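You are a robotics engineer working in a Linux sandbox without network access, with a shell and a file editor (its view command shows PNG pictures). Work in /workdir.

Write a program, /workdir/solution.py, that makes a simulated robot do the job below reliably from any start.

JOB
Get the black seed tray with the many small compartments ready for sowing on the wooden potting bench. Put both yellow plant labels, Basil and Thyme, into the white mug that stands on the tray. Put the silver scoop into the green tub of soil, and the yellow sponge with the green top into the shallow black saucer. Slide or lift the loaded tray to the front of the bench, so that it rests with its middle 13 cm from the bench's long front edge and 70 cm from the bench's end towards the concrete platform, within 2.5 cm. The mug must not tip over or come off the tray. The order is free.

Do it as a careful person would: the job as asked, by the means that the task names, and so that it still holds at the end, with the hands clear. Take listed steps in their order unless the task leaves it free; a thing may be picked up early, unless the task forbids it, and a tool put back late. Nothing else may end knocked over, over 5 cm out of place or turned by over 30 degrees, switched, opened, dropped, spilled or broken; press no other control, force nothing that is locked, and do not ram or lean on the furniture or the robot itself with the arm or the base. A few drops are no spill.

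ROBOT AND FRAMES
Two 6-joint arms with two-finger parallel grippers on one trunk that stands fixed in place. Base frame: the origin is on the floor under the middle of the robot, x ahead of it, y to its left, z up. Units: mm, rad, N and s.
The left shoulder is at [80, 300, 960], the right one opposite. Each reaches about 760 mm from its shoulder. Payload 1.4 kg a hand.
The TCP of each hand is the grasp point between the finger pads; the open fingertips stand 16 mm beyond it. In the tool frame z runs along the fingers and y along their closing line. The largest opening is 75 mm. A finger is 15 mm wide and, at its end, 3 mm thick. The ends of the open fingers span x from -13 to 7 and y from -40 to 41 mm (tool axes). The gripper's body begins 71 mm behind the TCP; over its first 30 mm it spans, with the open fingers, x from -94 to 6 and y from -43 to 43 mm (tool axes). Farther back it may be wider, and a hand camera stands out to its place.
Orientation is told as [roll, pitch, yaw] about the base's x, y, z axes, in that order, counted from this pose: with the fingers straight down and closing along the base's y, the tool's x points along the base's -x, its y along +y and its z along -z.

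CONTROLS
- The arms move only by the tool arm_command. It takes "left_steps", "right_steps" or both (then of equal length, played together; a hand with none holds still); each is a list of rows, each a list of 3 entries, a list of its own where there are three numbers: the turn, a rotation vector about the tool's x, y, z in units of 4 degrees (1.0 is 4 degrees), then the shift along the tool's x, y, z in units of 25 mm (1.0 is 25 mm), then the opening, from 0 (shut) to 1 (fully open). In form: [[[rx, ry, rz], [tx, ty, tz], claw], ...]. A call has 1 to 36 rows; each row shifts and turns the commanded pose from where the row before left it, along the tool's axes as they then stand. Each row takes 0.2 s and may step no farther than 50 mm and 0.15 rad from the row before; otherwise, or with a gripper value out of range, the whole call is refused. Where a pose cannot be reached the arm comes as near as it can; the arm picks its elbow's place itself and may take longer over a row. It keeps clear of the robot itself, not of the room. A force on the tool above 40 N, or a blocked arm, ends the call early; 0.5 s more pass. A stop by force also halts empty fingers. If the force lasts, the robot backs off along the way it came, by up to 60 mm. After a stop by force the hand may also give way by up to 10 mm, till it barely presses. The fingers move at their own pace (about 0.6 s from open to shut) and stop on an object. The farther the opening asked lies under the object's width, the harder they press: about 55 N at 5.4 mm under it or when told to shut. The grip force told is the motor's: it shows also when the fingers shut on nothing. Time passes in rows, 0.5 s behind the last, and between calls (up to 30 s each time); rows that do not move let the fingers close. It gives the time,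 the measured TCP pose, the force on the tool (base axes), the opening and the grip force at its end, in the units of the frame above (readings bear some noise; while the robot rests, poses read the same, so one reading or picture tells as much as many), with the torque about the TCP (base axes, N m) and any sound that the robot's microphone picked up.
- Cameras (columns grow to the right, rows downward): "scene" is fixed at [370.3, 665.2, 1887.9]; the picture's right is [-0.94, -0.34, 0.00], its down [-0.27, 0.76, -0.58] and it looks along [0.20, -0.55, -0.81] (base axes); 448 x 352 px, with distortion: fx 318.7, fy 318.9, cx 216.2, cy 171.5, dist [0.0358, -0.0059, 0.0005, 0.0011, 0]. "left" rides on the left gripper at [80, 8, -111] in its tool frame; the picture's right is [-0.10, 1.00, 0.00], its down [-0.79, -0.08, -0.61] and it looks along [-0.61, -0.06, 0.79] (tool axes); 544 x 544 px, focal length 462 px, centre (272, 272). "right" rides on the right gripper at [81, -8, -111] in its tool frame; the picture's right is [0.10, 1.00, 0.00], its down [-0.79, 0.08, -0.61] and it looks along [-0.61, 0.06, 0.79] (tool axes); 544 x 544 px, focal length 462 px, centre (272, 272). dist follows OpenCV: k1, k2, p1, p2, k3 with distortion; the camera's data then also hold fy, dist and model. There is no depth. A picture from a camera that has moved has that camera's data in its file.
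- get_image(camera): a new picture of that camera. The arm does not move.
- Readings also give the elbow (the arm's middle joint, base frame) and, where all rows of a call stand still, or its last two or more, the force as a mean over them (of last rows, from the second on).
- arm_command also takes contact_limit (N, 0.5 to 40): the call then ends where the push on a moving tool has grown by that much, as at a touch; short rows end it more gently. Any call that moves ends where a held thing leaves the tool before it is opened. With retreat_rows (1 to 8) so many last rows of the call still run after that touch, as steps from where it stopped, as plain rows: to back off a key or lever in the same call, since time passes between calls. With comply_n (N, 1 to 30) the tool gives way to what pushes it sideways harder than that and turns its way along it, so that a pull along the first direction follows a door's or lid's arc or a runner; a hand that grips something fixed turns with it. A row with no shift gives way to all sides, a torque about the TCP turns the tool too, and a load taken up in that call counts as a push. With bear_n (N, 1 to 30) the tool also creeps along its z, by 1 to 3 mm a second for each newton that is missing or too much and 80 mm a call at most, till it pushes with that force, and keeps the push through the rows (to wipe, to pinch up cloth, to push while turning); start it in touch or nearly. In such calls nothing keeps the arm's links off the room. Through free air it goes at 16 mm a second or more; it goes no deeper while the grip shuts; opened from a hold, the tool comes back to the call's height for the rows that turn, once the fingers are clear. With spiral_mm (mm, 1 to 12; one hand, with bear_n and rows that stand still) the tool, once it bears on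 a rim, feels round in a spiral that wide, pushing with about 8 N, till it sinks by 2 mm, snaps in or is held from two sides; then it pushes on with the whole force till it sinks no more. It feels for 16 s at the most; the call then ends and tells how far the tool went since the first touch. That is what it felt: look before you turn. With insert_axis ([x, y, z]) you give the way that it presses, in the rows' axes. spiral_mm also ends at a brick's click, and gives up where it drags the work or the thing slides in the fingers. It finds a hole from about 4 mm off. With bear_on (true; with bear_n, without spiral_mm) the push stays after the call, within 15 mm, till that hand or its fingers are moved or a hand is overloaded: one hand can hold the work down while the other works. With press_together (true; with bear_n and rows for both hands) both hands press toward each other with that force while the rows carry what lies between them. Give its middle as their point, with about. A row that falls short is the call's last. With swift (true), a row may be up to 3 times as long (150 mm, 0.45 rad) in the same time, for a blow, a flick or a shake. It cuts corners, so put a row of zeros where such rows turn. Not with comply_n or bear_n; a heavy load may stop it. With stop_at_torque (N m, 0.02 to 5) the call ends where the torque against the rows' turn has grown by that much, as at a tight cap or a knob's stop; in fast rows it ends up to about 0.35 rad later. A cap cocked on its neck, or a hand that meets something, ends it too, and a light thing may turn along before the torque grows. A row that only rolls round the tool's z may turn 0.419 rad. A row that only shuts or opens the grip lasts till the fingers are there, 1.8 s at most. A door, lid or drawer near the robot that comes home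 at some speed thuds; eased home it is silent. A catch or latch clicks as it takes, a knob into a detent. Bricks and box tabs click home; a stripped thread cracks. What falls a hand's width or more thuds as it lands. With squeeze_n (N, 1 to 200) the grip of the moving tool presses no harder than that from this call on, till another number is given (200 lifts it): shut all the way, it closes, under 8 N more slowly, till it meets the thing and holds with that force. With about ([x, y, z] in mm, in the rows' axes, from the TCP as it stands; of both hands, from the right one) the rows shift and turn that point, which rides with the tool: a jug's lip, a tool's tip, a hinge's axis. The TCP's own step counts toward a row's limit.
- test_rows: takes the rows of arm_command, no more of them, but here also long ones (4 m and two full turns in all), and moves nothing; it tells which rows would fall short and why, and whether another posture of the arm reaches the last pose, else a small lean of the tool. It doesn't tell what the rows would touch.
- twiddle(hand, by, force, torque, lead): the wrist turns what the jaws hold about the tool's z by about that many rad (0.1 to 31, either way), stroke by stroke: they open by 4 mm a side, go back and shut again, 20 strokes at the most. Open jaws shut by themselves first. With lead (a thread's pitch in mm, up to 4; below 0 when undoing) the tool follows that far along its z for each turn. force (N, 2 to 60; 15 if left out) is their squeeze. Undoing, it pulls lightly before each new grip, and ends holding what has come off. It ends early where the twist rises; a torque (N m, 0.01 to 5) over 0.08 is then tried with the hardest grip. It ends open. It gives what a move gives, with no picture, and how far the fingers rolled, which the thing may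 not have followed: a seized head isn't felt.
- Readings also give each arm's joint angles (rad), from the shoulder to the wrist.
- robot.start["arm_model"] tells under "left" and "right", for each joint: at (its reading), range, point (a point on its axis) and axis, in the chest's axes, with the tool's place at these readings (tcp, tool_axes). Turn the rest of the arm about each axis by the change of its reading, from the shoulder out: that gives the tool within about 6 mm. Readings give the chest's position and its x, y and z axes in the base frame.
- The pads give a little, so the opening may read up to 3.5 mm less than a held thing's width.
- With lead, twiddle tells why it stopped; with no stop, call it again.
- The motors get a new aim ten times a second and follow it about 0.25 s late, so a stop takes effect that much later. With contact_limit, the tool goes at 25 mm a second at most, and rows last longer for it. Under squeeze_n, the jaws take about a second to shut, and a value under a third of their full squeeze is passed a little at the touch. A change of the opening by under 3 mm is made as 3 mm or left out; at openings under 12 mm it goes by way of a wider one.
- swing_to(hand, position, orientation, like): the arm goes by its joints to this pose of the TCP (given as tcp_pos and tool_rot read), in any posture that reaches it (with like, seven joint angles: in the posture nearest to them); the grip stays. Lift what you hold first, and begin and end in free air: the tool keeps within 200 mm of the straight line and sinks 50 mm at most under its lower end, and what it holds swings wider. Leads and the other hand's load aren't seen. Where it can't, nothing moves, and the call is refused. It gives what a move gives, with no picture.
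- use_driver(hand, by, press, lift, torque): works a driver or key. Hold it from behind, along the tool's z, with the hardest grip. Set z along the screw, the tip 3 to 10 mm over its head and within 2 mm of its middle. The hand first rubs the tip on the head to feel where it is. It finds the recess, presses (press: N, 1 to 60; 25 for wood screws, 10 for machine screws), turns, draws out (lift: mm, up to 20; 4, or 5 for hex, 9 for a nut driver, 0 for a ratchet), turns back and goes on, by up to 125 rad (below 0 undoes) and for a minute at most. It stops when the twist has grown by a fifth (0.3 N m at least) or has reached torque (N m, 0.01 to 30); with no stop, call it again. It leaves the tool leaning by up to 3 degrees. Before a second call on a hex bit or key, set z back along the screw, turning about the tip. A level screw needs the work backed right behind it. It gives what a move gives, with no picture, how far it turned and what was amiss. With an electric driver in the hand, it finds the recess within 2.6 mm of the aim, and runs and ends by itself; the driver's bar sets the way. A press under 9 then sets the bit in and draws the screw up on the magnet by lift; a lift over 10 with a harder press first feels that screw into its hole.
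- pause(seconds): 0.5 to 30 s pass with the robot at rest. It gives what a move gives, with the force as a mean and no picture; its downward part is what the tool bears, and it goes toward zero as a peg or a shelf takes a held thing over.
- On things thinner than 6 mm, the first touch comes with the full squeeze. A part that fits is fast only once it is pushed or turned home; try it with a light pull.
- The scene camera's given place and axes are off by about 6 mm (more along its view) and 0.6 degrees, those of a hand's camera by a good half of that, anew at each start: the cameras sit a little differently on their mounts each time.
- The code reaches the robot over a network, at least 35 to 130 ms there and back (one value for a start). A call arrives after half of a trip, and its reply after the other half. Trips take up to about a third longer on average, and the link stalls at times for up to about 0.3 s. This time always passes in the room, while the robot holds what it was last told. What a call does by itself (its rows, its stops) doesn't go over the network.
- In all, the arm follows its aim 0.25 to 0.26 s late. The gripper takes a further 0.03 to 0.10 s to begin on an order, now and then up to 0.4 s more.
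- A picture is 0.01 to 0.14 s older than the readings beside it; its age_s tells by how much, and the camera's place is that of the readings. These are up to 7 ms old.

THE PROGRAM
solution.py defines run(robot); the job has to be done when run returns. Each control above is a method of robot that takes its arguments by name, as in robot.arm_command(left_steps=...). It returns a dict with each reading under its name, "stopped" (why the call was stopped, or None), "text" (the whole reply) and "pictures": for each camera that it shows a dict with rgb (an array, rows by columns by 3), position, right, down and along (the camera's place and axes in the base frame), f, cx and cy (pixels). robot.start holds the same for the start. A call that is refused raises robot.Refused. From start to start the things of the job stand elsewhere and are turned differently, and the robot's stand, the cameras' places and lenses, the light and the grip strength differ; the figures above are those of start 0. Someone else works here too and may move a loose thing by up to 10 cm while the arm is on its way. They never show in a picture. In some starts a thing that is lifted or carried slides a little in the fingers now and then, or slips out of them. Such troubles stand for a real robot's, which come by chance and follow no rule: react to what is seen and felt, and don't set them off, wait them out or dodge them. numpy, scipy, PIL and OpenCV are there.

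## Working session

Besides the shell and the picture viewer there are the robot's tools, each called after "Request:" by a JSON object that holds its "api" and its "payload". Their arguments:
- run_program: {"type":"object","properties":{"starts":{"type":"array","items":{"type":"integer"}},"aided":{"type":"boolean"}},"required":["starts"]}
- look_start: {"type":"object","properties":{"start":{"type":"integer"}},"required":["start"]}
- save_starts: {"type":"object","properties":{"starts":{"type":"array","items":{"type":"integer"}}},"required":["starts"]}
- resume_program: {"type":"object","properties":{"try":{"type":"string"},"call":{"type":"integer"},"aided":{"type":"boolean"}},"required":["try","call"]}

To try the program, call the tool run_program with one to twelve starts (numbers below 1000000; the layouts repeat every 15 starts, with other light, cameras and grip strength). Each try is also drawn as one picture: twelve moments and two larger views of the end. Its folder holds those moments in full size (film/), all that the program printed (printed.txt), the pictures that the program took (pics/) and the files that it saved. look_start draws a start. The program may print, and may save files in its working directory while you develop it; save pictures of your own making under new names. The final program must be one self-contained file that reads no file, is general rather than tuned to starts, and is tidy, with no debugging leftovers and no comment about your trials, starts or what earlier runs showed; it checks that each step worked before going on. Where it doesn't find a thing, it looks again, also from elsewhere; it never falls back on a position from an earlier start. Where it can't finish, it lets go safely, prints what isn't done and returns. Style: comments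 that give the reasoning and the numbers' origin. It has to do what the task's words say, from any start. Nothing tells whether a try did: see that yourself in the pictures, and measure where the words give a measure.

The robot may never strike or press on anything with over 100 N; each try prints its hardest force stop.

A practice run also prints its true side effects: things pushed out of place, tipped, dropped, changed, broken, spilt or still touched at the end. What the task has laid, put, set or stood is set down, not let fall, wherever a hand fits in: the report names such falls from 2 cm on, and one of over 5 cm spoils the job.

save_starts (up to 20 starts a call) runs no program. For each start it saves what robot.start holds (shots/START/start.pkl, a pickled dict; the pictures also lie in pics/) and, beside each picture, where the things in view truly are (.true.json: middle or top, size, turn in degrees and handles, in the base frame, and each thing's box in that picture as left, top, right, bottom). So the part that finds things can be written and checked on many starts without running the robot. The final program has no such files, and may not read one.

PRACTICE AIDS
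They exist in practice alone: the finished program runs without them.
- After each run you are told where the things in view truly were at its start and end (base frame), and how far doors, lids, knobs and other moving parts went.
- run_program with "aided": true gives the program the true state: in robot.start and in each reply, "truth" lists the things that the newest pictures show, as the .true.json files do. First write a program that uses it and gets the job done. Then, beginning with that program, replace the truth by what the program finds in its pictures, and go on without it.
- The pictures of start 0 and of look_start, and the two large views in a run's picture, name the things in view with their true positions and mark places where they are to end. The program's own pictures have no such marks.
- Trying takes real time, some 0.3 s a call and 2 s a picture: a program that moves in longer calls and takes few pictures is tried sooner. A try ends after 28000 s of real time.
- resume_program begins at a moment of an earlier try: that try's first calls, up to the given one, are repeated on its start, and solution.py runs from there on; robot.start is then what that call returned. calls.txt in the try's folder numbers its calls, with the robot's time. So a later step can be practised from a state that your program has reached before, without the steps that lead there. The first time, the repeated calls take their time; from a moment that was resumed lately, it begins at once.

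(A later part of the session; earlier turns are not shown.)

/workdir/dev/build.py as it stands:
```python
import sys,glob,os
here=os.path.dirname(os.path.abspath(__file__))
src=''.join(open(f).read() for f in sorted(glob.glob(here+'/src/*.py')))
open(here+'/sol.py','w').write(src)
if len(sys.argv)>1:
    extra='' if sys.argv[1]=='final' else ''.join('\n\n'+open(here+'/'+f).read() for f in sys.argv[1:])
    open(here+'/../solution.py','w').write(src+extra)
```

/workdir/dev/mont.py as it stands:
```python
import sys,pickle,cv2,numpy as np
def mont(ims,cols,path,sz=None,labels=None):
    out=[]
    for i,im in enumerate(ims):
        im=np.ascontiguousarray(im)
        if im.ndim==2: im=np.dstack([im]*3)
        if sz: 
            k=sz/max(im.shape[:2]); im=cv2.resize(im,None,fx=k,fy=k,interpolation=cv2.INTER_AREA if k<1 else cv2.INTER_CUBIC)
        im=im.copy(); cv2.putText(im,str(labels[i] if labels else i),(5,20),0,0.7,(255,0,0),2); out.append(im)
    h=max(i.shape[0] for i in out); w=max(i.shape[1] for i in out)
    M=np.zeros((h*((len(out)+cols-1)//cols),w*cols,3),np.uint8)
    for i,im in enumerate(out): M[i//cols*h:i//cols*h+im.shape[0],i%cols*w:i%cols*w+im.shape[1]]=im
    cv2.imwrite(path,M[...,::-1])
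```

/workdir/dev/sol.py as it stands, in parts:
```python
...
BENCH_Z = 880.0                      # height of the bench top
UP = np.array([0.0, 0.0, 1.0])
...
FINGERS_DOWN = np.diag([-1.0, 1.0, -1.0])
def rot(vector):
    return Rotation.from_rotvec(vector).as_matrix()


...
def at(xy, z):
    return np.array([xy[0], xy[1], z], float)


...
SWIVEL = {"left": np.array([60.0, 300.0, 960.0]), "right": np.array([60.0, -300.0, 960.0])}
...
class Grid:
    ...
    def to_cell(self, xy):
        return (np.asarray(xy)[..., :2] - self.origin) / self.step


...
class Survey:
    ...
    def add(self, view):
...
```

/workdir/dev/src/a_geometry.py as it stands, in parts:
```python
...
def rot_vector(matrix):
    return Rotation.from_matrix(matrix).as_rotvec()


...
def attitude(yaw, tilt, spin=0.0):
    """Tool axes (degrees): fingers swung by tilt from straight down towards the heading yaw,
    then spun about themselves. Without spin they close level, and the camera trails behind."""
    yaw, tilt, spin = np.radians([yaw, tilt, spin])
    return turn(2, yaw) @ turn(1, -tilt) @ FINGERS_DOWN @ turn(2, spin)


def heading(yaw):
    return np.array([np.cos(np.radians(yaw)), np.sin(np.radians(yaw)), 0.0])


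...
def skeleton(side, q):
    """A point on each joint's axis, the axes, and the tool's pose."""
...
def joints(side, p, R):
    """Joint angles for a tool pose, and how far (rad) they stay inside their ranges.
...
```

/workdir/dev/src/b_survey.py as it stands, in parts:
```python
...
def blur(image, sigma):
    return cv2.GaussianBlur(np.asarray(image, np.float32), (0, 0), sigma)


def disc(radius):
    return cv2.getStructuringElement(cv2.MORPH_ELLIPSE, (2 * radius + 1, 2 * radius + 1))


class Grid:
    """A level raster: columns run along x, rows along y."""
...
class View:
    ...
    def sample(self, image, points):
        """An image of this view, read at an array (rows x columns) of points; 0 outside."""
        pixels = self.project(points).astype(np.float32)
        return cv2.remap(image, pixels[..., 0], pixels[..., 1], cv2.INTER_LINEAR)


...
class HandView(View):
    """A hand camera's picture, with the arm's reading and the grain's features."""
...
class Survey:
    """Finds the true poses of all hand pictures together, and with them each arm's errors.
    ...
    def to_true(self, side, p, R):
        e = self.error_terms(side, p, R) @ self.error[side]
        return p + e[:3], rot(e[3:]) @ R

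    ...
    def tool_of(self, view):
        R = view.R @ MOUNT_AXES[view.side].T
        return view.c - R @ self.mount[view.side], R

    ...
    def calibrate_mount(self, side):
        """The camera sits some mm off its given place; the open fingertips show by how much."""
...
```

```bash
cd /workdir/dev; cat > src/d_hand.py <<'EOF'


# ---------------------------------------------------------------- moving an arm

def between(a, b, share):
    return a[0] + (b[0] - a[0]) * share, a[1] @ rot(rot_vector(a[1].T @ b[1]) * share)


def distance(a, b):
    """Shift (mm) and turn (rad) between two poses."""
    return np.linalg.norm(a[0] - b[0]), np.linalg.norm(rot_vector(a[1].T @ b[1]))


def straight(a, b, step):
    shift, angle = distance(a, b)
    count = int(max(1, np.ceil(shift / step), np.ceil(angle * 250 / step)))
    return [between(a, b, k / count) for k in range(1, count + 1)]


class Hand:
    """One arm. Its public methods take true poses; aim is the pose commanded, as the arm reads it."""

    def __init__(self, robot, side, survey):
        self.robot, self.side, self.survey = robot, side, survey
        self.reply = robot.start
        self.aim = self.reading()
        self.claw = 1.0
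        self.bias = np.zeros(3)          # what the last picture showed beyond the survey's model

    def reading(self):
        R = Rotation.from_euler("xyz", self.reply[f"{self.side}_tool_rot"]).as_matrix()
        return np.array(self.reply[f"{self.side}_tcp_pos"], float), R @ FINGERS_DOWN

    def pose(self):
        p, R = self.survey.to_true(self.side, *self.reading())
        return p + self.bias, R

    def to_reading(self, p, R):
        return self.survey.to_reading(self.side, p - self.bias, R)

    @property
    def opening(self):
        return self.reply[f"{self.side}_opening"]

    def follow(self, path, rest=0, **options):
        """Runs through poses (as the arm reads them); gives the reason if it was stopped."""
        rows, (p, R) = [], self.aim
        for next_p, next_R in path:
            rows.append([(np.degrees(rot_vector(R.T @ next_R)) / 4).tolist(),
                         (R.T @ (next_p - p) / 25).tolist(), self.claw])
            p, R = next_p, next_R
        rows += [[[0, 0, 0], [0, 0, 0], self.claw]] * rest
        for first in range(0, len(rows), 36):
            self.reply = self.robot.arm_command(**{f"{self.side}_steps": rows[first:first + 36]},
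                                                **options)
            short = any("out of reach" in key for key in self.reply)
            if self.reply["stopped"] or short:
                self.aim = self.reading()
                return self.reply["stopped"] or "out of reach"
        self.aim = p, R
        return None

    def move(self, p, R, step=25, rest=1, **options):
        return self.follow(straight(self.aim, self.to_reading(p, R), step), rest, **options)

    def settle(self, p, R, within=1.5, tries=3):
        """Friction leaves the tool some mm off its aim: aim past the target by what is missing."""
        for _ in range(tries):
            want, have = self.to_reading(p, R), self.reading()
            shift, angle = distance(want, have)
            if shift < within and angle < within / 120:
                break
            aim = self.aim[0] + 0.8 * (want[0] - have[0]), rot(0.8 * rot_vector(want[1] @ have[1].T)) @ self.aim[1]
            self.follow(straight(self.aim, aim, 10), rest=2)

    def grip(self, opening, rest=5, **options):
        self.claw = float(np.clip(opening / 75, 0, 1))
        return self.follow([], rest, **options)

    def look(self):
        picture = self.robot.get_image(camera=self.side)["pictures"][self.side]
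        view = HandView(picture, self.side, self.reading(), self.opening)
        self.survey.add(view)
        self.bias = self.survey.tool_of(view)[0] - self.survey.to_true(self.side, *view.reading)[0]
        return view
EOF
cat > src/e_find.py <<'EOF'


# ---------------------------------------------------------------- finding things

def ramp(value, low, high):
    return np.clip((value - low) / (high - low), 0, 1).astype(np.float32)


def yellow_of(view):
    r, g, b = np.log(blur(view.rgb, 0.7) + 8).transpose(2, 0, 1)
    return ramp(2 * g - r - b, 0.25, 0.55) * ramp(r - g, -0.1, 0.0)


def local(points, pose):
    """Coordinates along and across a flat pose (x, y, yaw in degrees)."""
    d, along = points[..., :2] - pose[:2], heading(pose[2])
    return d @ along[:2], d @ [-along[1], along[0]]


def outside_box(u, v, half_u, half_v, corner):
    """Signed distance from a rounded rectangle."""
    a, b = np.abs(u) - half_u + corner, np.abs(v) - half_v + corner
    return np.hypot(np.maximum(a, 0), np.maximum(b, 0)) + np.minimum(np.maximum(a, b), 0) - corner


def outside_label(points, pose):
    """A label points from its stem to its head; measured: head 62 x 35.5, stem 11 x 69.5."""
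    u, v = local(points, pose)
    return np.minimum(outside_box(u - 34.75, v, 17.75, 31, 5), outside_box(u + 12.5, v, 40, 5.5, 4))


def refine_labels(view, poses):
    grid = Grid(np.mean(poses, 0), 130, 1.0)
    points = grid.points(BENCH_Z + 2)
    y = view.sample(yellow_of(view), points)
    y = cv2.morphologyEx(y, cv2.MORPH_CLOSE, disc(2))
    free = view.sample(view.free, points)
    near = (np.min([outside_label(points, p) for p in poses], 0) < 15) & (free > 0.99)
    points, y = points[near], y[near]

    def cost(x):
        inside = ramp(np.min([outside_label(points, p) for p in x.reshape(-1, 3)], 0), 1.5, -1.5)
        return float(((inside - y) ** 2).sum())
    out = minimize(cost, np.ravel(poses), method="Powell", options=dict(xtol=0.02, ftol=1e-3))
    return out.x.reshape(-1, 3), out.fun
EOF
cat > dbg.py <<'EOF'
import pickle, os, time
np.set_printoptions(suppress=True, linewidth=200, precision=1)
class Spy:
    def __init__(s, robot):
        s.r = robot; s.start = robot.start; s.log = [('start', {}, robot.start)]; s.Refused = robot.Refused; s.truth = {}
        s.note(robot.start)
    def note(s, r):
        if r.get('truth'):
            t = r['truth']; t = t['things'] if isinstance(t, dict) else t
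            d = {}
            for x in t: d.setdefault(x['name'], []).append(x)
            s.truth.update(d)
    def __getattr__(s, name):
        f = getattr(s.r, name)
        def call(**kw):
            r = f(**kw); s.log.append((name, kw, r)); s.note(r); return r
        return call
    def save(s): pickle.dump(s.log, open('log.pkl', 'wb'))
def state(h, tag=''):
    r = h.reply; p, R = h.pose(); s = h.side
    print(tag, 't', r['time_s'], 'true', p, 'read-aim', h.reading()[0] - h.aim[0], np.degrees(rot_vector(h.reading()[1] @ h.aim[1].T)), 'roll %.1f' % np.degrees(np.arcsin(R[2, 1])), 'F', r[s + '_contact_force'], 'open', r[s + '_opening'], r[s + '_grip_force'], r['stopped'], [v for k, v in r.items() if 'reach' in k or 'sound' in k])
def jmove(h, p, R):
    q0, _ = joints(h.side, *h.aim); q1, sl = joints(h.side, *h.to_reading(np.array(p, float), R))
    if sl < 0: print('UNREACHABLE', p, sl); return False
    n = int(np.abs(q1 - q0).max() / 0.05) + 1
    path = []; last = h.aim
    for k in range(1, n + 1):
        x = skeleton(h.side, q0 + (q1 - q0) * k / n)[2]; path += straight(last, x, 35); last = x
    h.follow(path, 1); return True
def labels(spy): return [(x['centre'], x['yaw'], x['tilt'], x['foot_top_z']) for x in spy.truth['plant label']]
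EOF
cat > exp.py <<'EOF'
def run(robot):
    spy = Spy(robot)
    try: main(spy)
    finally: spy.save()
def main(robot):
    S = Survey(); L = Hand(robot, 'left', S); R = Hand(robot, 'right', S)
    R.move(np.array([400, -300, 990.]), attitude(0, 0)); L.move(np.array([400, 300, 990.]), attitude(0, 0))
    for p, y, t in [((440,-280,1050),0,15),((470,-330,1040),10,22),((450,-200,1050),15,18),((470,-200,980),15,10)]:
        jmove(R, p, attitude(y, t)); v = R.look()
    S.calibrate_mount('right')
    poses = [np.array([510, -170, 90.]), np.array([495, -239, 97.])]
    poses, c = refine_labels(v, poses); print(poses, c)
    for u, yaw, tilt in ((-5, -90, -20), (-5, -90, -40), (-5, 90, 20), (-5, -90, 0)):
        A = attitude(yaw, tilt)
        spot = at(poses[0][:2] + u * heading(poses[0][2])[:2], BENCH_Z)
        tip = np.array([3, 0, 15.])
        p = spot - A @ tip
        R.grip(26, rest=1)
        jmove(R, p + 60 * UP, A); R.move(p + 25 * UP, A); state(R, 'hover'); R.settle(p + 25 * UP, A); state(R, 'settled')
        v = R.look(); poses, c = refine_labels(v, poses); print(poses, c, v.located, R.bias)
        spot = at(poses[0][:2] + u * heading(poses[0][2])[:2], BENCH_Z); p = spot - A @ tip
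        R.move(p + 10 * UP, A); R.settle(p + 10 * UP, A); state(R, 'low')
        for k in range(7):
            R.follow([(R.aim[0] - 3 * UP, R.aim[1])], 2); state(R, 'down%d dz %.1f' % (k, R.pose()[0][2] - p[2]))
        v = R.look(); state(R, 'looked')
        R.grip(0); state(R, 'shut'); R.look()
        R.move(p + 15 * UP, A, step=8); state(R, 'up'); v = R.look(); print(labels(robot))
        R.move(p + 0 * UP, A, step=8); R.grip(26); R.move(p + 60 * UP, A); v = R.look(); poses, c = refine_labels(v, poses); print(poses, c, labels(robot))
    print('contact test')
    p = np.array([540, -290, 896.]); A = attitude(0, 20)
    jmove(R, p + 60 * UP, A); R.move(p + 20 * UP, A); state(R)
    R.move(p - 20 * UP, A, step=5, contact_limit=6); state(R, 'touch'); print(R.reply['text'])
    R.follow([], 5); state(R)
    R.move(p + 60 * UP, A, rest=10); state(R)
    R.grip(40)
    jmove(R, (400, -200, 1050), attitude(0, 15))
    jmove(R, (420, -100, 1100), attitude(0, 45))
    jmove(L, (380, 200, 1100), attitude(-20, 45)); 
    if jmove(L, (330, 120, 1100), attitude(-75, 60, 0)): L.look()
    if jmove(L, (330, 120, 1130), attitude(-80, 60, 0)): L.look()
    jmove(R, (420, -100, 1150), attitude(0, 70)); L.look()
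    robot.get_image(camera='scene')
EOF
python3 build.py dbg.py exp.py
```

```text
(no output)
```

Request:
{"api": "run_program", "payload": {"starts": [0], "aided": true}}

```text
start 0: the program ran to its end; ended at 182 s after 128 calls; force stops 0; side effects: none; picture: runs/005_start0/film.png
truly, at the start (base frame, mm): plant label middle [510.0, -170.0, 883.0], turned 0.0 degrees; enamel mug middle [601.0, 26.0, 970.0], turned 0.0 degrees; plant label middle [495.0, -239.0, 881.0], turned 7.0 degrees; soil scoop middle [495.0, 390.0, 901.0], turned 90.0 degrees; green soil tub middle [683.0, 428.0, 926.0], turned -93.0 degrees; sponge middle [623.0, -177.0, 896.0]; black pot saucer middle [658.0, -400.0, 892.0], turned -89.0 degrees; seed tray middle [606.0, 71.0, 905.0], turned 6.0 degrees; potting bench top top [760.0, -130.0, 880.0], turned -90.0 degrees; hand brush middle [540.0, -550.0, 919.0], turned -88.0 degrees; left potting bench drawer middle [680.0, 193.0, 741.0], slid to 0.0 (shut 0.0, open 385.0); right potting bench drawer middle [680.0, -452.0, 741.0], slid to -0.0 (shut 0.0, open 385.0)
truly, at the end (base frame, mm): plant label middle [526.0, -166.0, 882.0], turned -1.0 degrees; enamel mug middle [601.0, 26.0, 970.0], turned 0.0 degrees; plant label middle [505.0, -238.0, 881.0], turned 4.0 degrees; soil scoop middle [495.0, 390.0, 901.0], turned 90.0 degrees; green soil tub middle [683.0, 428.0, 926.0], turned -93.0 degrees; sponge middle [623.0, -177.0, 896.0]; black pot saucer middle [658.0, -400.0, 892.0], turned -89.0 degrees; seed tray middle [606.0, 71.0, 905.0], turned 6.0 degrees; potting bench top top [760.0, -130.0, 880.0], turned -90.0 degrees
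truly, parts that move: left potting bench drawer slides from 0 (shut) to 385 (open) mm: 0 at the start, 0 to 0 on the way, 0 at the end; right potting bench drawer slides from 0 (shut) to 385 (open) mm: -0 at the start, -0 to -0 on the way, -0 at the end; small spray bottle trigger turns from 0 (shut) to 20 (open) degrees: -0 at the start, -0 to -0 on the way, -0 at the end
.1] [ 0.1  0.1 -0.1] roll 0.2 F [6.9, 2.0, 3.9] open 25.8 0.0 None []
down6 dz -0.6 t 137.6 true [ 522.3 -165.8  894.4] read-aim [-1.  -0.1  8.9] [0.4 0.1 0. ] roll 0.2 F [8.7, 1.7, 5.3] open 25.8 0.0 None []
looked t 137.6 true [ 522.  -165.7  895.2] read-aim [-1.  -0.1  8.9] [0.4 0.1 0. ] roll 0.2 F [8.7, 1.7, 5.3] open 25.8 0.0 None []
shut t 139.7 true [ 523.  -165.   895.3] read-aim [0.  0.6 8.9] [ 0.7 -0.3  0.1] roll 0.6 F [5.3, 0.6, 7.3] open 9.7 55.1 None []
up t 141.4 true [ 520.8 -165.3  911.2] read-aim [-1.5  0.6  1.2] [ 0.4 -0.   0. ] roll 0.0 F [-5.2, -1.2, -1.1] open 9.7 55.2 None []
[([524.0, -166.0, 898.0], -1.0, 1, [896.0, 900.0]), ([505.0, -238.0, 881.0], 4.0, 0, [880.0, 882.0])]
[[ 524.3 -156.7   89.8]
 [ 503.6 -228.4   94.8]] 45.57565689086914 [([526.0, -166.0, 882.0], -1.0, 2, [880.0, 885.0]), ([505.0, -238.0, 881.0], 4.0, 0, [880.0, 882.0])]
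contact test
 t 155.3 true [ 534.7 -291.8  907.4] read-aim [-5.4 -1.8 -8.8] [-0.2  2.1 -0.4] roll -0.2 F [7.8, -0.4, 0.7] open 25.6 0.2 None []
touch t 156.9 true [ 532.4 -291.6  896.8] read-aim [0. 0. 0.] [0. 0. 0.] roll -0.2 F [-2.9, 0.6, -1.0] open 25.6 0.0 stopped in row 5 (right hand): the force on the tool changed by as much as was asked; the commanded pose now lies on the row's line, as far along as the tool got []
time_s: 156.9
left_tcp_pos: [401.2, 300.7, 989.2]
left_tool_rot: [0.004, -0.003, -0.003]
left_contact_force: [0.0, -0.2, -0.3]
left_wrist_torque: [-0.04, -0.02, 0.0]
left_opening: 75.0
left_grip_force: 0.0
left_joint angles: [0.0, 0.447, 0.0, 1.237, 1.454, 1.574, -0.003]
left_elbow: [193.9, 300.1, 1198.0]
right_tcp_pos: [535.9, -299.2, 899.5]
right_tool_rot: [-0.045, -0.339, 0.07]
right_contact_force: [-2.9, 0.6, -1.0]
right_wrist_torque: [-0.01, 0.01, -0.01]
right_opening: 25.6
right_grip_force: 0.0
right_joint angles: [0.016, 0.679, 0.0, 1.229, 0.892, 1.599, -0.051]
right_elbow: [246.0, -297.0, 1165.2]
right joints allow a turn about the tool's z of: [2.094, -1.92]
chest position: [0.1, 0.0, 960.0]
chest axes: [[1.0, 0.0, 0.0], [0.0, 1.0, 0.0], [0.0, 0.0, 1.0]]
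stopped in row 5 (right hand): the force on the tool changed by as much as was asked; the commanded pose now lies on the row's line, as far along as the tool got
 t 158.6 true [ 533.7 -292.2  897.1] read-aim [ 1.3 -0.6  0.3] [-0.1 -0.5 -0.2] roll -0.3 F [5.1, 1.0, 2.8] open 25.8 0.0 None []
 t 161.8 true [ 539.3 -291.7  949.1] read-aim [-0.7 -1.7 -6.9] [-0.3  0.1 -0.1] roll -0.3 F [-1.2, 0.8, -2.4] open 25.6 0.1 None []
```

```bash
cd /workdir/runs; cat $(ls -d */ | tail -1)printed.txt | cut -c1-220
```

```text
[[ 513.7 -167.1   90.5]
 [ 497.4 -236.9   96.6]] 68.53984832763672
hover t 22.8 true [ 515.3 -180.4  923.8] read-aim [ 1.5 -0.3  5.7] [-0.2 -0.9  0.4] roll 0.9 F [1.0, -0.7, 2.3] open 25.8 0.0 None []
settled t 24.1 true [ 513.3 -179.   918.1] read-aim [0.7 0.8 4.6] [-0.2 -0.9  0.3] roll 0.2 F [-0.2, 0.0, 0.5] open 25.8 0.0 None []
[[ 508.9 -165.1   90. ]
 [ 493.2 -234.3   96. ]] 38.405418395996094 True [ 0.2 -0.  -0. ]
low t 28.9 true [ 508.9 -178.2  903.1] read-aim [-2.3  0.3 -6.6] [0.1 0.9 0.1] roll 0.1 F [-1.9, 0.2, -1.4] open 25.8 0.0 None []
down0 dz 9.9 t 30.1 true [ 509.4 -178.4  903. ] read-aim [-1.8  0.1 -3.7] [0.1 0.8 0. ] roll 0.2 F [0.3, 0.1, -0.2] open 25.8 0.0 None []
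down1 dz 10.0 t 31.3 true [ 511.  -178.3  903.1] read-aim [-0.2  0.2 -0.6] [ 0.2  0.5 -0. ] roll 0.5 F [1.6, -0.3, 1.0] open 25.8 0.1 None []
down2 dz 8.9 t 32.5 true [ 512.1 -178.2  901.9] read-aim [0.9 0.3 1.2] [ 0.3  0.  -0.1] roll 1.0 F [2.6, 0.3, 0.5] open 25.8 0.0 None []
down3 dz 6.9 t 33.8 true [ 512.5 -178.1  899.9] read-aim [1.3 0.4 2.2] [ 0.2 -0.   0. ] roll 1.0 F [3.1, -0.6, 1.3] open 25.8 0.1 None []
down4 dz 6.7 t 35.0 true [ 512.6 -178.3  899.7] read-aim [1.4 0.2 5. ] [ 0.2 -0.   0. ] roll 1.0 F [0.7, -0.9, 1.4] open 25.8 0.1 None []
down5 dz 4.8 t 36.2 true [ 512.8 -177.7  897.8] read-aim [1.6 0.8 6.1] [ 0.5 -0.2  0. ] roll 1.2 F [2.7, -0.2, 3.6] open 25.8 0.6 None []
down6 dz 4.7 t 37.4 true [ 512.8 -177.6  897.8] read-aim [1.6 0.9 9. ] [ 0.6 -0.2 -0. ] roll 1.2 F [3.5, -1.2, 4.6] open 25.8 0.0 None []
looked t 37.4 true [ 512.5 -178.3  897.6] read-aim [1.6 0.9 9. ] [ 0.6 -0.2 -0. ] roll 1.3 F [3.5, -1.2, 4.6] open 25.8 0.0 None []
shut t 39.4 true [ 513.6 -178.1  897.6] read-aim [2.7 1.1 9. ] [ 0.6 -0.5  0. ] roll 1.6 F [3.0, 0.0, 3.0] open 9.9 54.8 None []
up t 41.0 true [ 506.4 -178.   902.9] read-aim [-2.5  0.1 -5.1] [ 0.3  0.5 -0.1] roll -0.5 F [-1.3, -0.1, -1.1] open 9.9 55.0 None []
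[([508.0, -169.0, 887.0], 0.0, 2, [884.0, 890.0]), ([495.0, -240.0, 881.0], 6.0, 0, [880.0, 882.0])]
[[ 513.9 -163.3   90.8]
 [ 495.9 -235.3   95.8]] 43.54802703857422 [([515.0, -169.0, 883.0], 1.0, 2, [880.0, 885.0]), ([497.0, -240.0, 881.0], 6.0, 0, [880.0, 882.0])]
hover t 50.1 true [ 514.4 -179.4  920.7] read-aim [0.5 0.9 6.1] [-0.4 -0.7 -0.1] roll 0.7 F [1.8, 0.2, 1.2] open 25.8 0.0 None []
settled t 51.4 true [ 513.1 -180.5  914. ] read-aim [-0.6  0.5  4.3] [-0.4 -0.3 -0.2] roll -0.3 F [-3.6, 1.3, 0.5] open 25.8 0.0 None []
[[ 513.3 -162.9   90.9]
 [ 495.4 -234.2   95.7]] 85.62244415283203 True [0.4 0.5 0.4]
low t 56.2 true [ 513.6 -180.1  901.5] read-aim [ 0.1 -0.2  9.5] [ 0.1 -0.6  0. ] roll -0.1 F [-1.6, 0.5, 2.4] open 25.8 0.0 None []
down0 dz 11.8 t 57.4 true [ 513.7 -180.   901.3] read-aim [ 0.2 -0.1 12.3] [ 0.1 -0.6  0. ] roll -0.1 F [-1.8, 0.5, 4.8] open 25.8 0.0 None []
down1 dz 11.5 t 58.6 true [ 514.  -179.6  901.1] read-aim [ 0.5  0.3 15.1] [ 0.1 -0.6 -0. ] roll -0.1 F [-0.3, -1.0, 5.2] open 25.8 0.1 None []
down2 dz 11.5 t 59.8 true [ 514.4 -179.5  901.1] read-aim [ 0.9  0.4 18.1] [ 0.1 -0.6 -0.2] roll -0.1 F [4.6, -2.0, 6.7] open 25.8 0.8 None []
down3 dz 11.4 t 61.0 true [ 514.6 -179.6  901. ] read-aim [ 1.1  0.3 21. ] [ 0.2 -0.6 -0.2] roll -0.1 F [1.7, -0.2, 6.8] open 25.8 0.6 None []
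down4 dz 11.3 t 62.2 true [ 514.8 -179.4  900.9] read-aim [ 1.3  0.5 23.9] [ 0.2 -0.7 -0.3] roll 0.0 F [2.6, -0.6, 8.8] open 25.8 0.8 None []
down5 dz 11.8 t 63.4 true [ 514.9 -179.8  901.3] read-aim [ 1.4  0.1 27.3] [ 0.4 -0.8 -0.3] roll 0.1 F [4.1, -1.6, 10.3] open 25.8 1.0 None []
down6 dz 11.9 t 64.7 true [ 515.3 -179.3  901.4] read-aim [ 1.8  0.6 30.4] [ 0.7 -0.7 -0.6] roll 0.1 F [1.9, -2.0, 10.6] open 25.8 0.6 None []
looked t 64.7 true [ 515.4 -179.8  903. ] read-aim [ 1.8  0.6 30.4] [ 0.7 -0.7 -0.6] roll 0.1 F [1.9, -2.0, 10.6] open 25.8 0.6 None []
shut t 66.7 true [ 515.5 -179.7  902.9] read-aim [ 1.9  0.7 30.3] [ 0.8 -0.7 -0.6] roll 0.0 F [-0.5, -0.3, 10.7] open 0.0 42.8 None []
up t 68.7 true [ 513.3 -179.7  904.9] read-aim [-0.1  0.1  0.3] [ 0.3  0.5 -0.3] roll -0.5 F [-4.6, 1.0, -1.8] open 0.0 42.4 None []
[([523.0, -169.0, 883.0], 8.0, 2, [880.0, 885.0]), ([512.0, -240.0, 881.0], 6.0, 0, [880.0, 882.0])]
[[ 521.7 -160.4   98.7]
 [ 503.7 -230.3   93.7]] 42.973182678222656 [([523.0, -169.0, 883.0], 8.0, 2, [880.0, 885.0]), ([505.0, -238.0, 881.0], 4.0, 0, [880.0, 882.0])]
hover t 88.6 true [ 522.  -167.5  913.9] read-aim [-0.4  0.2 -6.4] [ 0.3  1.  -0.4] roll 1.0 F [9.0, 1.9, 1.9] open 26.0 0.1 None []
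settled t 91.0 true [ 522.6 -167.9  920.2] read-aim [-0.3 -0.8 -8. ] [-0.   1.3 -0.8] roll 0.1 F [3.1, -0.3, 0.2] open 26.0 0.1 None []
[[ 520.1 -160.7   98.8]
 [ 502.6 -230.7   94.1]] 51.5002326965332 True [ 0.8 -0.1 -1. ]
low t 96.0 true [ 519.7 -168.4  903.3] read-aim [-0.9 -2.4 -8.4] [-0.6  0.9 -0. ] roll 0.4 F [0.1, -0.9, -0.8] open 26.0 0.0 None []
down0 dz 8.4 t 97.2 true [ 520.9 -167.9  903.5] read-aim [ 0.3 -1.9 -5.2] [-0.5  0.7 -0. ] roll 0.1 F [6.4, 0.6, 0.9] open 26.0 0.2 None []
down1 dz 4.5 t 98.4 true [ 520.  -168.   899.6] read-aim [-0.5 -2.  -6.1] [-0.5  0.9  0.1] roll 0.3 F [7.3, 1.5, 1.1] open 26.0 0.0 None []
down2 dz 2.2 t 99.6 true [ 520.3 -167.7  897.3] read-aim [-0.2 -1.7 -5.4] [-0.5  0.8 -0. ] roll 0.2 F [6.4, 0.1, 0.4] open 26.0 0.1 None []
down3 dz 1.4 t 100.9 true [ 520.5 -167.6  896.5] read-aim [-0.  -1.6 -3.2] [-0.5  0.7  0. ] roll 0.1 F [8.1, 1.1, 1.5] open 26.0 0.1 None []
down4 dz 1.2 t 102.1 true [ 520.4 -167.8  896.4] read-aim [-0.1 -1.7 -0.3] [-0.4  0.3  0.1] roll -0.3 F [7.7, 0.3, 3.1] open 26.0 0.6 None []
down5 dz 1.1 t 103.3 true [ 520.4 -167.5  896.2] read-aim [-0.1 -1.5  2.6] [-0.3  0.2 -0. ] roll -0.4 F [8.8, 1.1, 3.8] open 26.0 0.1 None []
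down6 dz 1.0 t 104.5 true [ 520.3 -167.6  896.1] read-aim [-0.2 -1.5  5.5] [-0.3 -0.1  0. ] roll -0.6 F [9.1, -0.1, 4.6] open 26.0 0.1 None []
looked t 104.5 true [ 520.2 -167.5  896.4] read-aim [-0.2 -1.5  5.5] [-0.3 -0.1  0. ] roll -0.6 F [9.1, -0.1, 4.6] open 26.0 0.1 None []
shut t 107.0 true [ 517.7 -167.9  896.2] read-aim [-2.7 -1.9  5.2] [-0.3  0.6 -0.1] roll 0.0 F [7.2, 0.7, 5.6] open 9.9 55.0 None []
up t 108.6 true [ 520.5 -167.7  914.2] read-aim [-0.3  0.2  4.1] [ 0.2 -0.5 -0.1] roll -0.5 F [-6.0, -0.9, -1.2] open 9.9 55.1 None []
[([524.0, -167.0, 901.0], -2.0, 1, [898.0, 903.0]), ([505.0, -238.0, 881.0], 4.0, 0, [880.0, 882.0])]
[[ 521.  -158.7   89. ]
 [ 502.1 -230.3   94.1]] 35.82063293457031 [([525.0, -166.0, 882.0], -2.0, 2, [880.0, 885.0]), ([505.0, -238.0, 881.0], 4.0, 0, [880.0, 882.0])]
UNREACHABLE [ 520.9 -166.7  955. ] -0.03845255095729705
hover t 121.7 true [ 520.6 -166.4  917.8] read-aim [-0.3  0.2 -2.2] [-0.1  0.3  0.2] roll -0.3 F [0.8, -0.1, 0.1] open 25.8 0.0 None []
settled t 125.5 true [ 521.  -166.5  918.5] read-aim [-0.2  0.  -6.4] [-0.2  0.6  0.3] roll -0.0 F [5.9, 2.0, 0.9] open 25.8 0.0 None []
[[ 522.3 -157.9   89.2]
 [ 503.4 -228.8   95. ]] 45.619361877441406 True [-0.6  0.9 -0.8]
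low t 129.2 true [ 523.3 -166.   905.3] read-aim [-0.1 -0.3 -1.2] [ 0.1  0.1 -0.1] roll 0.2 F [3.7, 0.7, 1.0] open 25.8 0.1 None []
down0 dz 8.7 t 130.4 true [ 523.8 -165.5  903.7] read-aim [0.4 0.2 0.2] [ 0.1 -0.  -0.1] roll 0.3 F [4.4, 0.4, 1.2] open 25.8 0.0 None []
down1 dz 3.1 t 131.6 true [ 522.6 -166.1  898.1] read-aim [-0.7 -0.4 -2.4] [-0.1  0.4 -0.1] roll -0.1 F [4.5, 0.9, 1.8] open 25.8 0.1 None []
down2 dz 0.1 t 132.8 true [ 522.1 -165.8  895.1] read-aim [-1.2 -0.1 -2.4] [-0.1  0.4 -0.1] roll -0.1 F [6.0, 2.2, 1.1] open 25.8 0.1 None []
down3 dz -0.1 t 134.0 true [ 522.2 -165.8  894.9] read-aim [-1.1 -0.1  0.4] [-0.1  0.4 -0.1] roll -0.1 F [6.2, 2.6, 1.3] open 25.8 0.0 None []
down4 dz -0.2 t 135.2 true [ 522.2 -165.8  894.8] read-aim [-1.1 -0.1  3.3] [ 0.1  0.3 -0.1] roll 0.0 F [7.7, 0.8, 3.5] open 25.8 0.2 None []
down5 dz -0.4 t 136.4 true [ 522.2 -165.7  894.6] read-aim [-1.1 -0.   6.1] [ 0.1  0.1 -0.1] roll 0.2 F [6.9, 2.0, 3.9] open 25.8 0.0 None []
down6 dz -0.6 t 137.6 true [ 522.3 -165.8  894.4] read-aim [-1.  -0.1  8.9] [0.4 0.1 0. ] roll 0.2 F [8.7, 1.7, 5.3] open 25.8 0.0 None []
looked t 137.6 true [ 522.  -165.7  895.2] read-aim [-1.  -0.1  8.9] [0.4 0.1 0. ] roll 0.2 F [8.7, 1.7, 5.3] open 25.8 0.0 None []
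shut t 139.7 true [ 523.  -165.   895.3] read-aim [0.  0.6 8.9] [ 0.7 -0.3  0.1] roll 0.6 F [5.3, 0.6, 7.3] open 9.7 55.1 None []
up t 141.4 true [ 520.8 -165.3  911.2] read-aim [-1.5  0.6  1.2] [ 0.4 -0.   0. ] roll 0.0 F [-5.2, -1.2, -1.1] open 9.7 55.2 None []
[([524.0, -166.0, 898.0], -1.0, 1, [896.0, 900.0]), ([505.0, -238.0, 881.0], 4.0, 0, [880.0, 882.0])]
[[ 524.3 -156.7   89.8]
 [ 503.6 -228.4   94.8]] 45.57565689086914 [([526.0, -166.0, 882.0], -1.0, 2, [880.0, 885.0]), ([505.0, -238.0, 881.0], 4.0, 0, [880.0, 882.0])]
contact test
 t 155.3 true [ 534.7 -291.8  907.4] read-aim [-5.4 -1.8 -8.8] [-0.2  2.1 -0.4] roll -0.2 F [7.8, -0.4, 0.7] open 25.6 0.2 None []
touch t 156.9 true [ 532.4 -291.6  896.8] read-aim [0. 0. 0.] [0. 0. 0.] roll -0.2 F [-2.9, 0.6, -1.0] open 25.6 0.0 stopped in row 5 (right hand): the force on the tool changed by as much as was asked; the commanded pos
time_s: 156.9
left_tcp_pos: [401.2, 300.7, 989.2]
left_tool_rot: [0.004, -0.003, -0.003]
left_contact_force: [0.0, -0.2, -0.3]
left_wrist_torque: [-0.04, -0.02, 0.0]
left_opening: 75.0
left_grip_force: 0.0
left_joint angles: [0.0, 0.447, 0.0, 1.237, 1.454, 1.574, -0.003]
left_elbow: [193.9, 300.1, 1198.0]
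right_tcp_pos: [535.9, -299.2, 899.5]
right_tool_rot: [-0.045, -0.339, 0.07]
right_contact_force: [-2.9, 0.6, -1.0]
right_wrist_torque: [-0.01, 0.01, -0.01]
right_opening: 25.6
right_grip_force: 0.0
right_joint angles: [0.016, 0.679, 0.0, 1.229, 0.892, 1.599, -0.051]
right_elbow: [246.0, -297.0, 1165.2]
right joints allow a turn about the tool's z of: [2.094, -1.92]
chest position: [0.1, 0.0, 960.0]
chest axes: [[1.0, 0.0, 0.0], [0.0, 1.0, 0.0], [0.0, 0.0, 1.0]]
stopped in row 5 (right hand): the force on the tool changed by as much as was asked; the commanded pose now lies on the row's line, as far along as the tool got
 t 158.6 true [ 533.7 -292.2  897.1] read-aim [ 1.3 -0.6  0.3] [-0.1 -0.5 -0.2] roll -0.3 F [5.1, 1.0, 2.8] open 25.8 0.0 None []
 t 161.8 true [ 539.3 -291.7  949.1] read-aim [-0.7 -1.7 -6.9] [-0.3  0.1 -0.1] roll -0.3 F [-1.2, 0.8, -2.4] open 25.6 0.1 None []
```

```bash
cd /workdir/dev; python3 -c "
from mont import *
l=pickle.load(open('../runs/005_start0/log.pkl','rb'))
P=[(kw['camera'],r['pictures'][kw['camera']]['rgb']) for n,kw,r in l if n=='get_image']
print([c for c,_ in P])
mont([p for c,p in P[-4:-1]]+[P[i][1] for i in (5,6,7)],3,'a.png')
"; tail -3 ../runs/005_start0/printed.txt | cut -c1-100; tail -12 ../runs/005_start0/calls.txt
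```

```text
['right', 'right', 'right', 'right', 'right', 'right', 'right', 'right', 'right', 'right', 'right', 'right', 'right', 'right', 'right', 'right', 'right', 'right', 'right', 'right', 'right', 'right', 'right', 'right', 'left', 'left', 'left', 'scene']
stopped in row 5 (right hand): the force on the tool changed by as much as was asked; the commanded 
 t 158.6 true [ 533.7 -292.2  897.1] read-aim [ 1.3 -0.6  0.3] [-0.1 -0.5 -0.2] roll -0.3 F [5.1, 1.
 t 161.8 true [ 539.3 -291.7  949.1] read-aim [-0.7 -1.7 -6.9] [-0.3  0.1 -0.1] roll -0.3 F [-1.2, 0
117 161.8 s arm_command
118 163.6 s arm_command
119 166.0 s arm_command
120 168.6 s arm_command
121 172.2 s arm_command
122 176.4 s arm_command
123 176.5 s get_image
124 178.4 s arm_command
125 178.5 s get_image
126 181.6 s arm_command
127 181.7 s get_image
128 181.8 s get_image
```

View /workdir/dev/a.png

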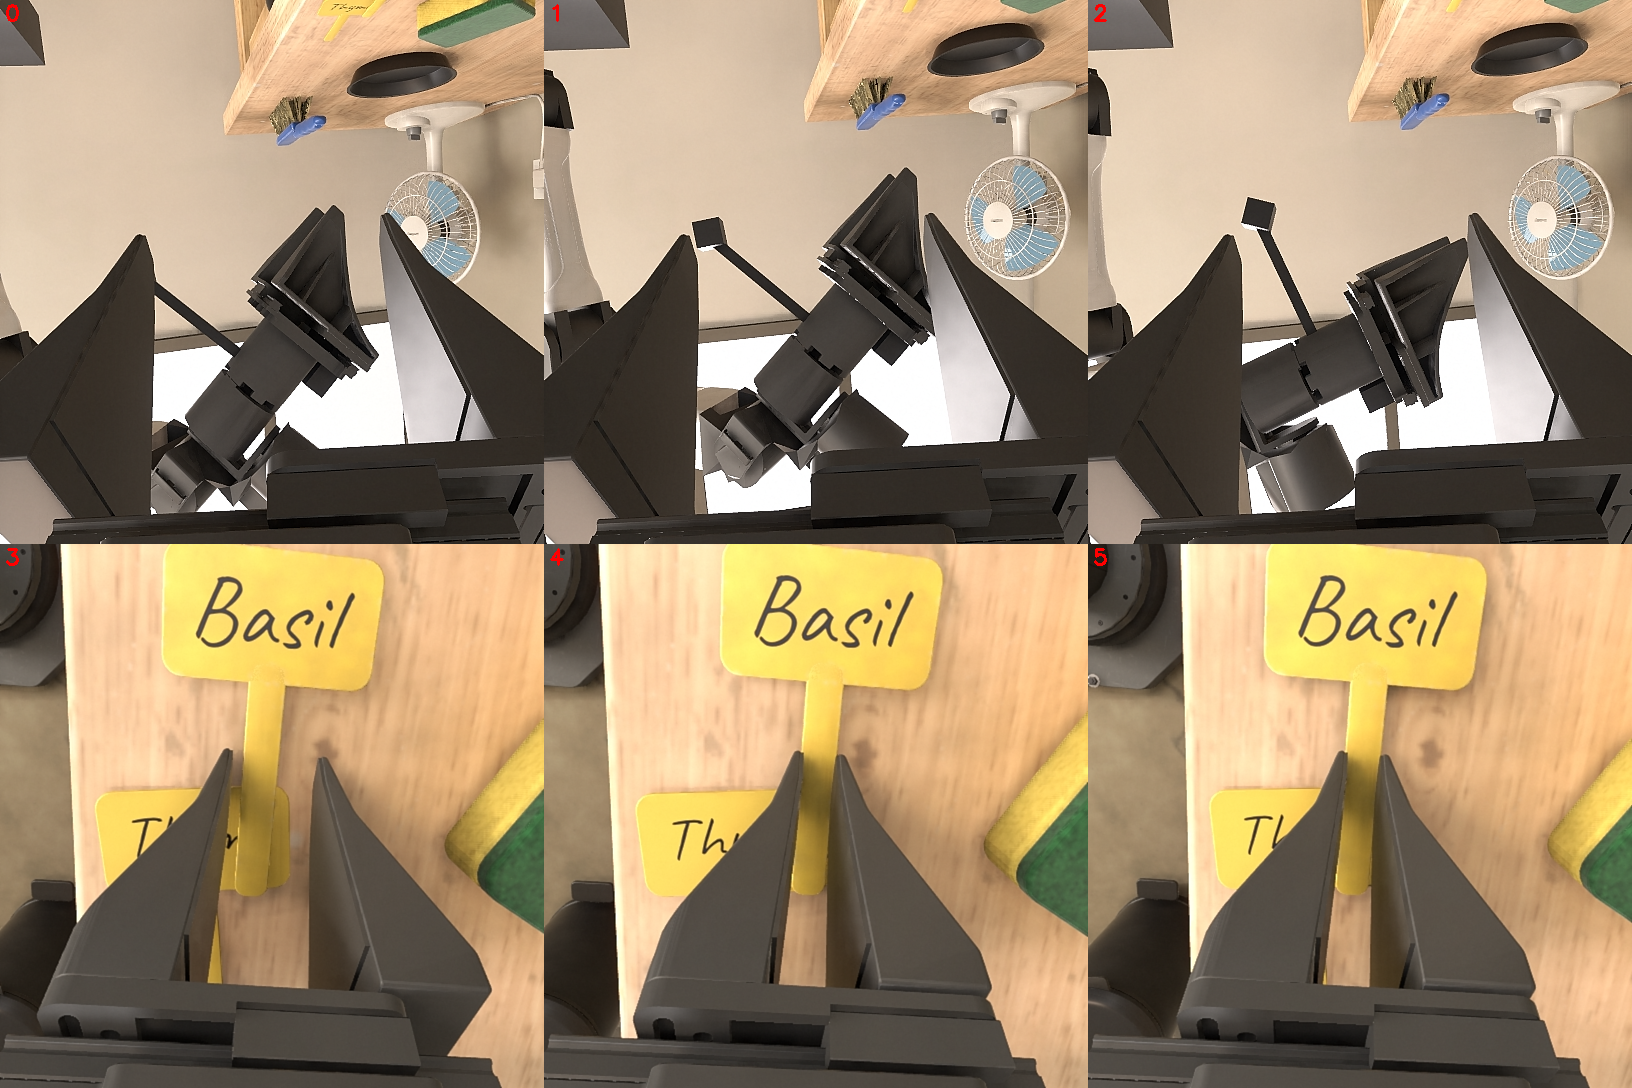

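```bash
cd /workdir/dev; cat > replay.py <<'EOF'
from sol import *
import pickle,time,sys
from mont import mont
np.set_printoptions(suppress=True,linewidth=200,precision=1)
def rd(r,side): return (np.array(r[side+'_tcp_pos']),Rotation.from_euler('xyz',r[side+'_tool_rot']).as_matrix()@FINGERS_DOWN)
def pictures(path):
    l=pickle.load(open(path,'rb')); last=l[0][2]
    for n,kw,r in l[1:]:
        if 'left_tcp_pos' in r: last=r
        if n=='get_image': yield kw['camera'],r['pictures'][kw['camera']],last,r.get('truth')
EOF
cat > t5.py <<'EOF'
from replay import *
S=Survey(); ims=[]
for k,(cam,pic,last,_) in enumerate(pictures('../runs/005_start0/log.pkl')):
    if cam=='scene': continue
    v=HandView(pic,cam,rd(last,cam),last[cam+'_opening'])
    if cam=='right' and k>8: continue
    S.add(v)
    if k==3: S.calibrate_mount('right')
    if cam=='left':
        p,R=S.to_true('right',*rd(last,'right'))
        ims.append((v,p,R))
out=[]
for (v,p,R),y in ((ims[2],20),(ims[1],0)):
    g=Grid((0,-120),(150,160),0.4); P=g.points(0); X=p+P[...,0:1]*R[:,0]+P[...,1:2]*R[:,2]+y*R[:,1]
    im=v.sample(np.clip(v.rgb.astype(np.float32)**0.6*9.1,0,255).astype(np.uint8),X)
    for x in range(-140,150,20):
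        for z in range(-280,40,20):
            c=g.to_cell((x,z)).astype(int); cv2.drawMarker(im,tuple(c),(0,255,0) if x%100 or z%100 else (255,0,0),cv2.MARKER_CROSS,5)
    out.append(im)
mont(out,2,'a.png')
EOF
python3 t5.py
```

```text
(no output)
```

View /workdir/dev/a.png

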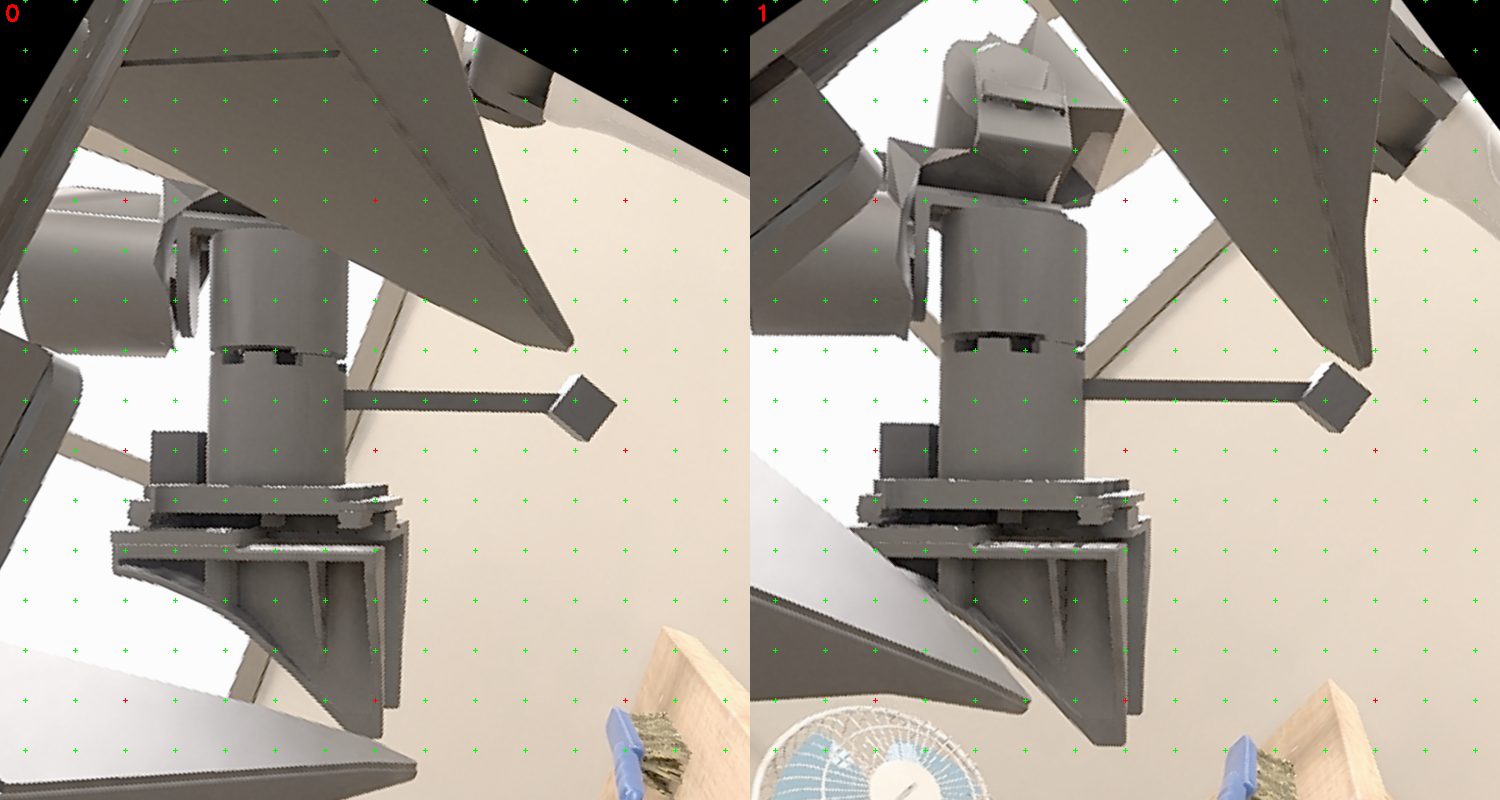

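```bash
cd /workdir/dev; cat > exp.py <<'EOF'
def run(robot):
    spy = Spy(robot)
    try: main(spy)
    finally: spy.save()
def main(robot):
    S = Survey(); L = Hand(robot, 'left', S); R = Hand(robot, 'right', S)
    R.move(np.array([400, -300, 990.]), attitude(0, 0)); L.move(np.array([400, 300, 990.]), attitude(0, 0))
    near, far = (350, 1070, 17), (350, 1145, 32)
    for h, plan in ((R, [(-18, near), (4, near), (26, near), (42, far), (16, far), (-10, far)]), (L, [(32, near), (8, near), (-16, near), (-38, near), (-40, far), (-18, far), (14, far)])):
        for az, (r, z, t) in plan:
            jmove(h, at(SWIVEL[h.side] + r * heading(az), z), attitude(az, t)); h.look()
    robot.get_image(camera='scene')
EOF
python3 build.py dbg.py exp.py
```

```text
(no output)
```

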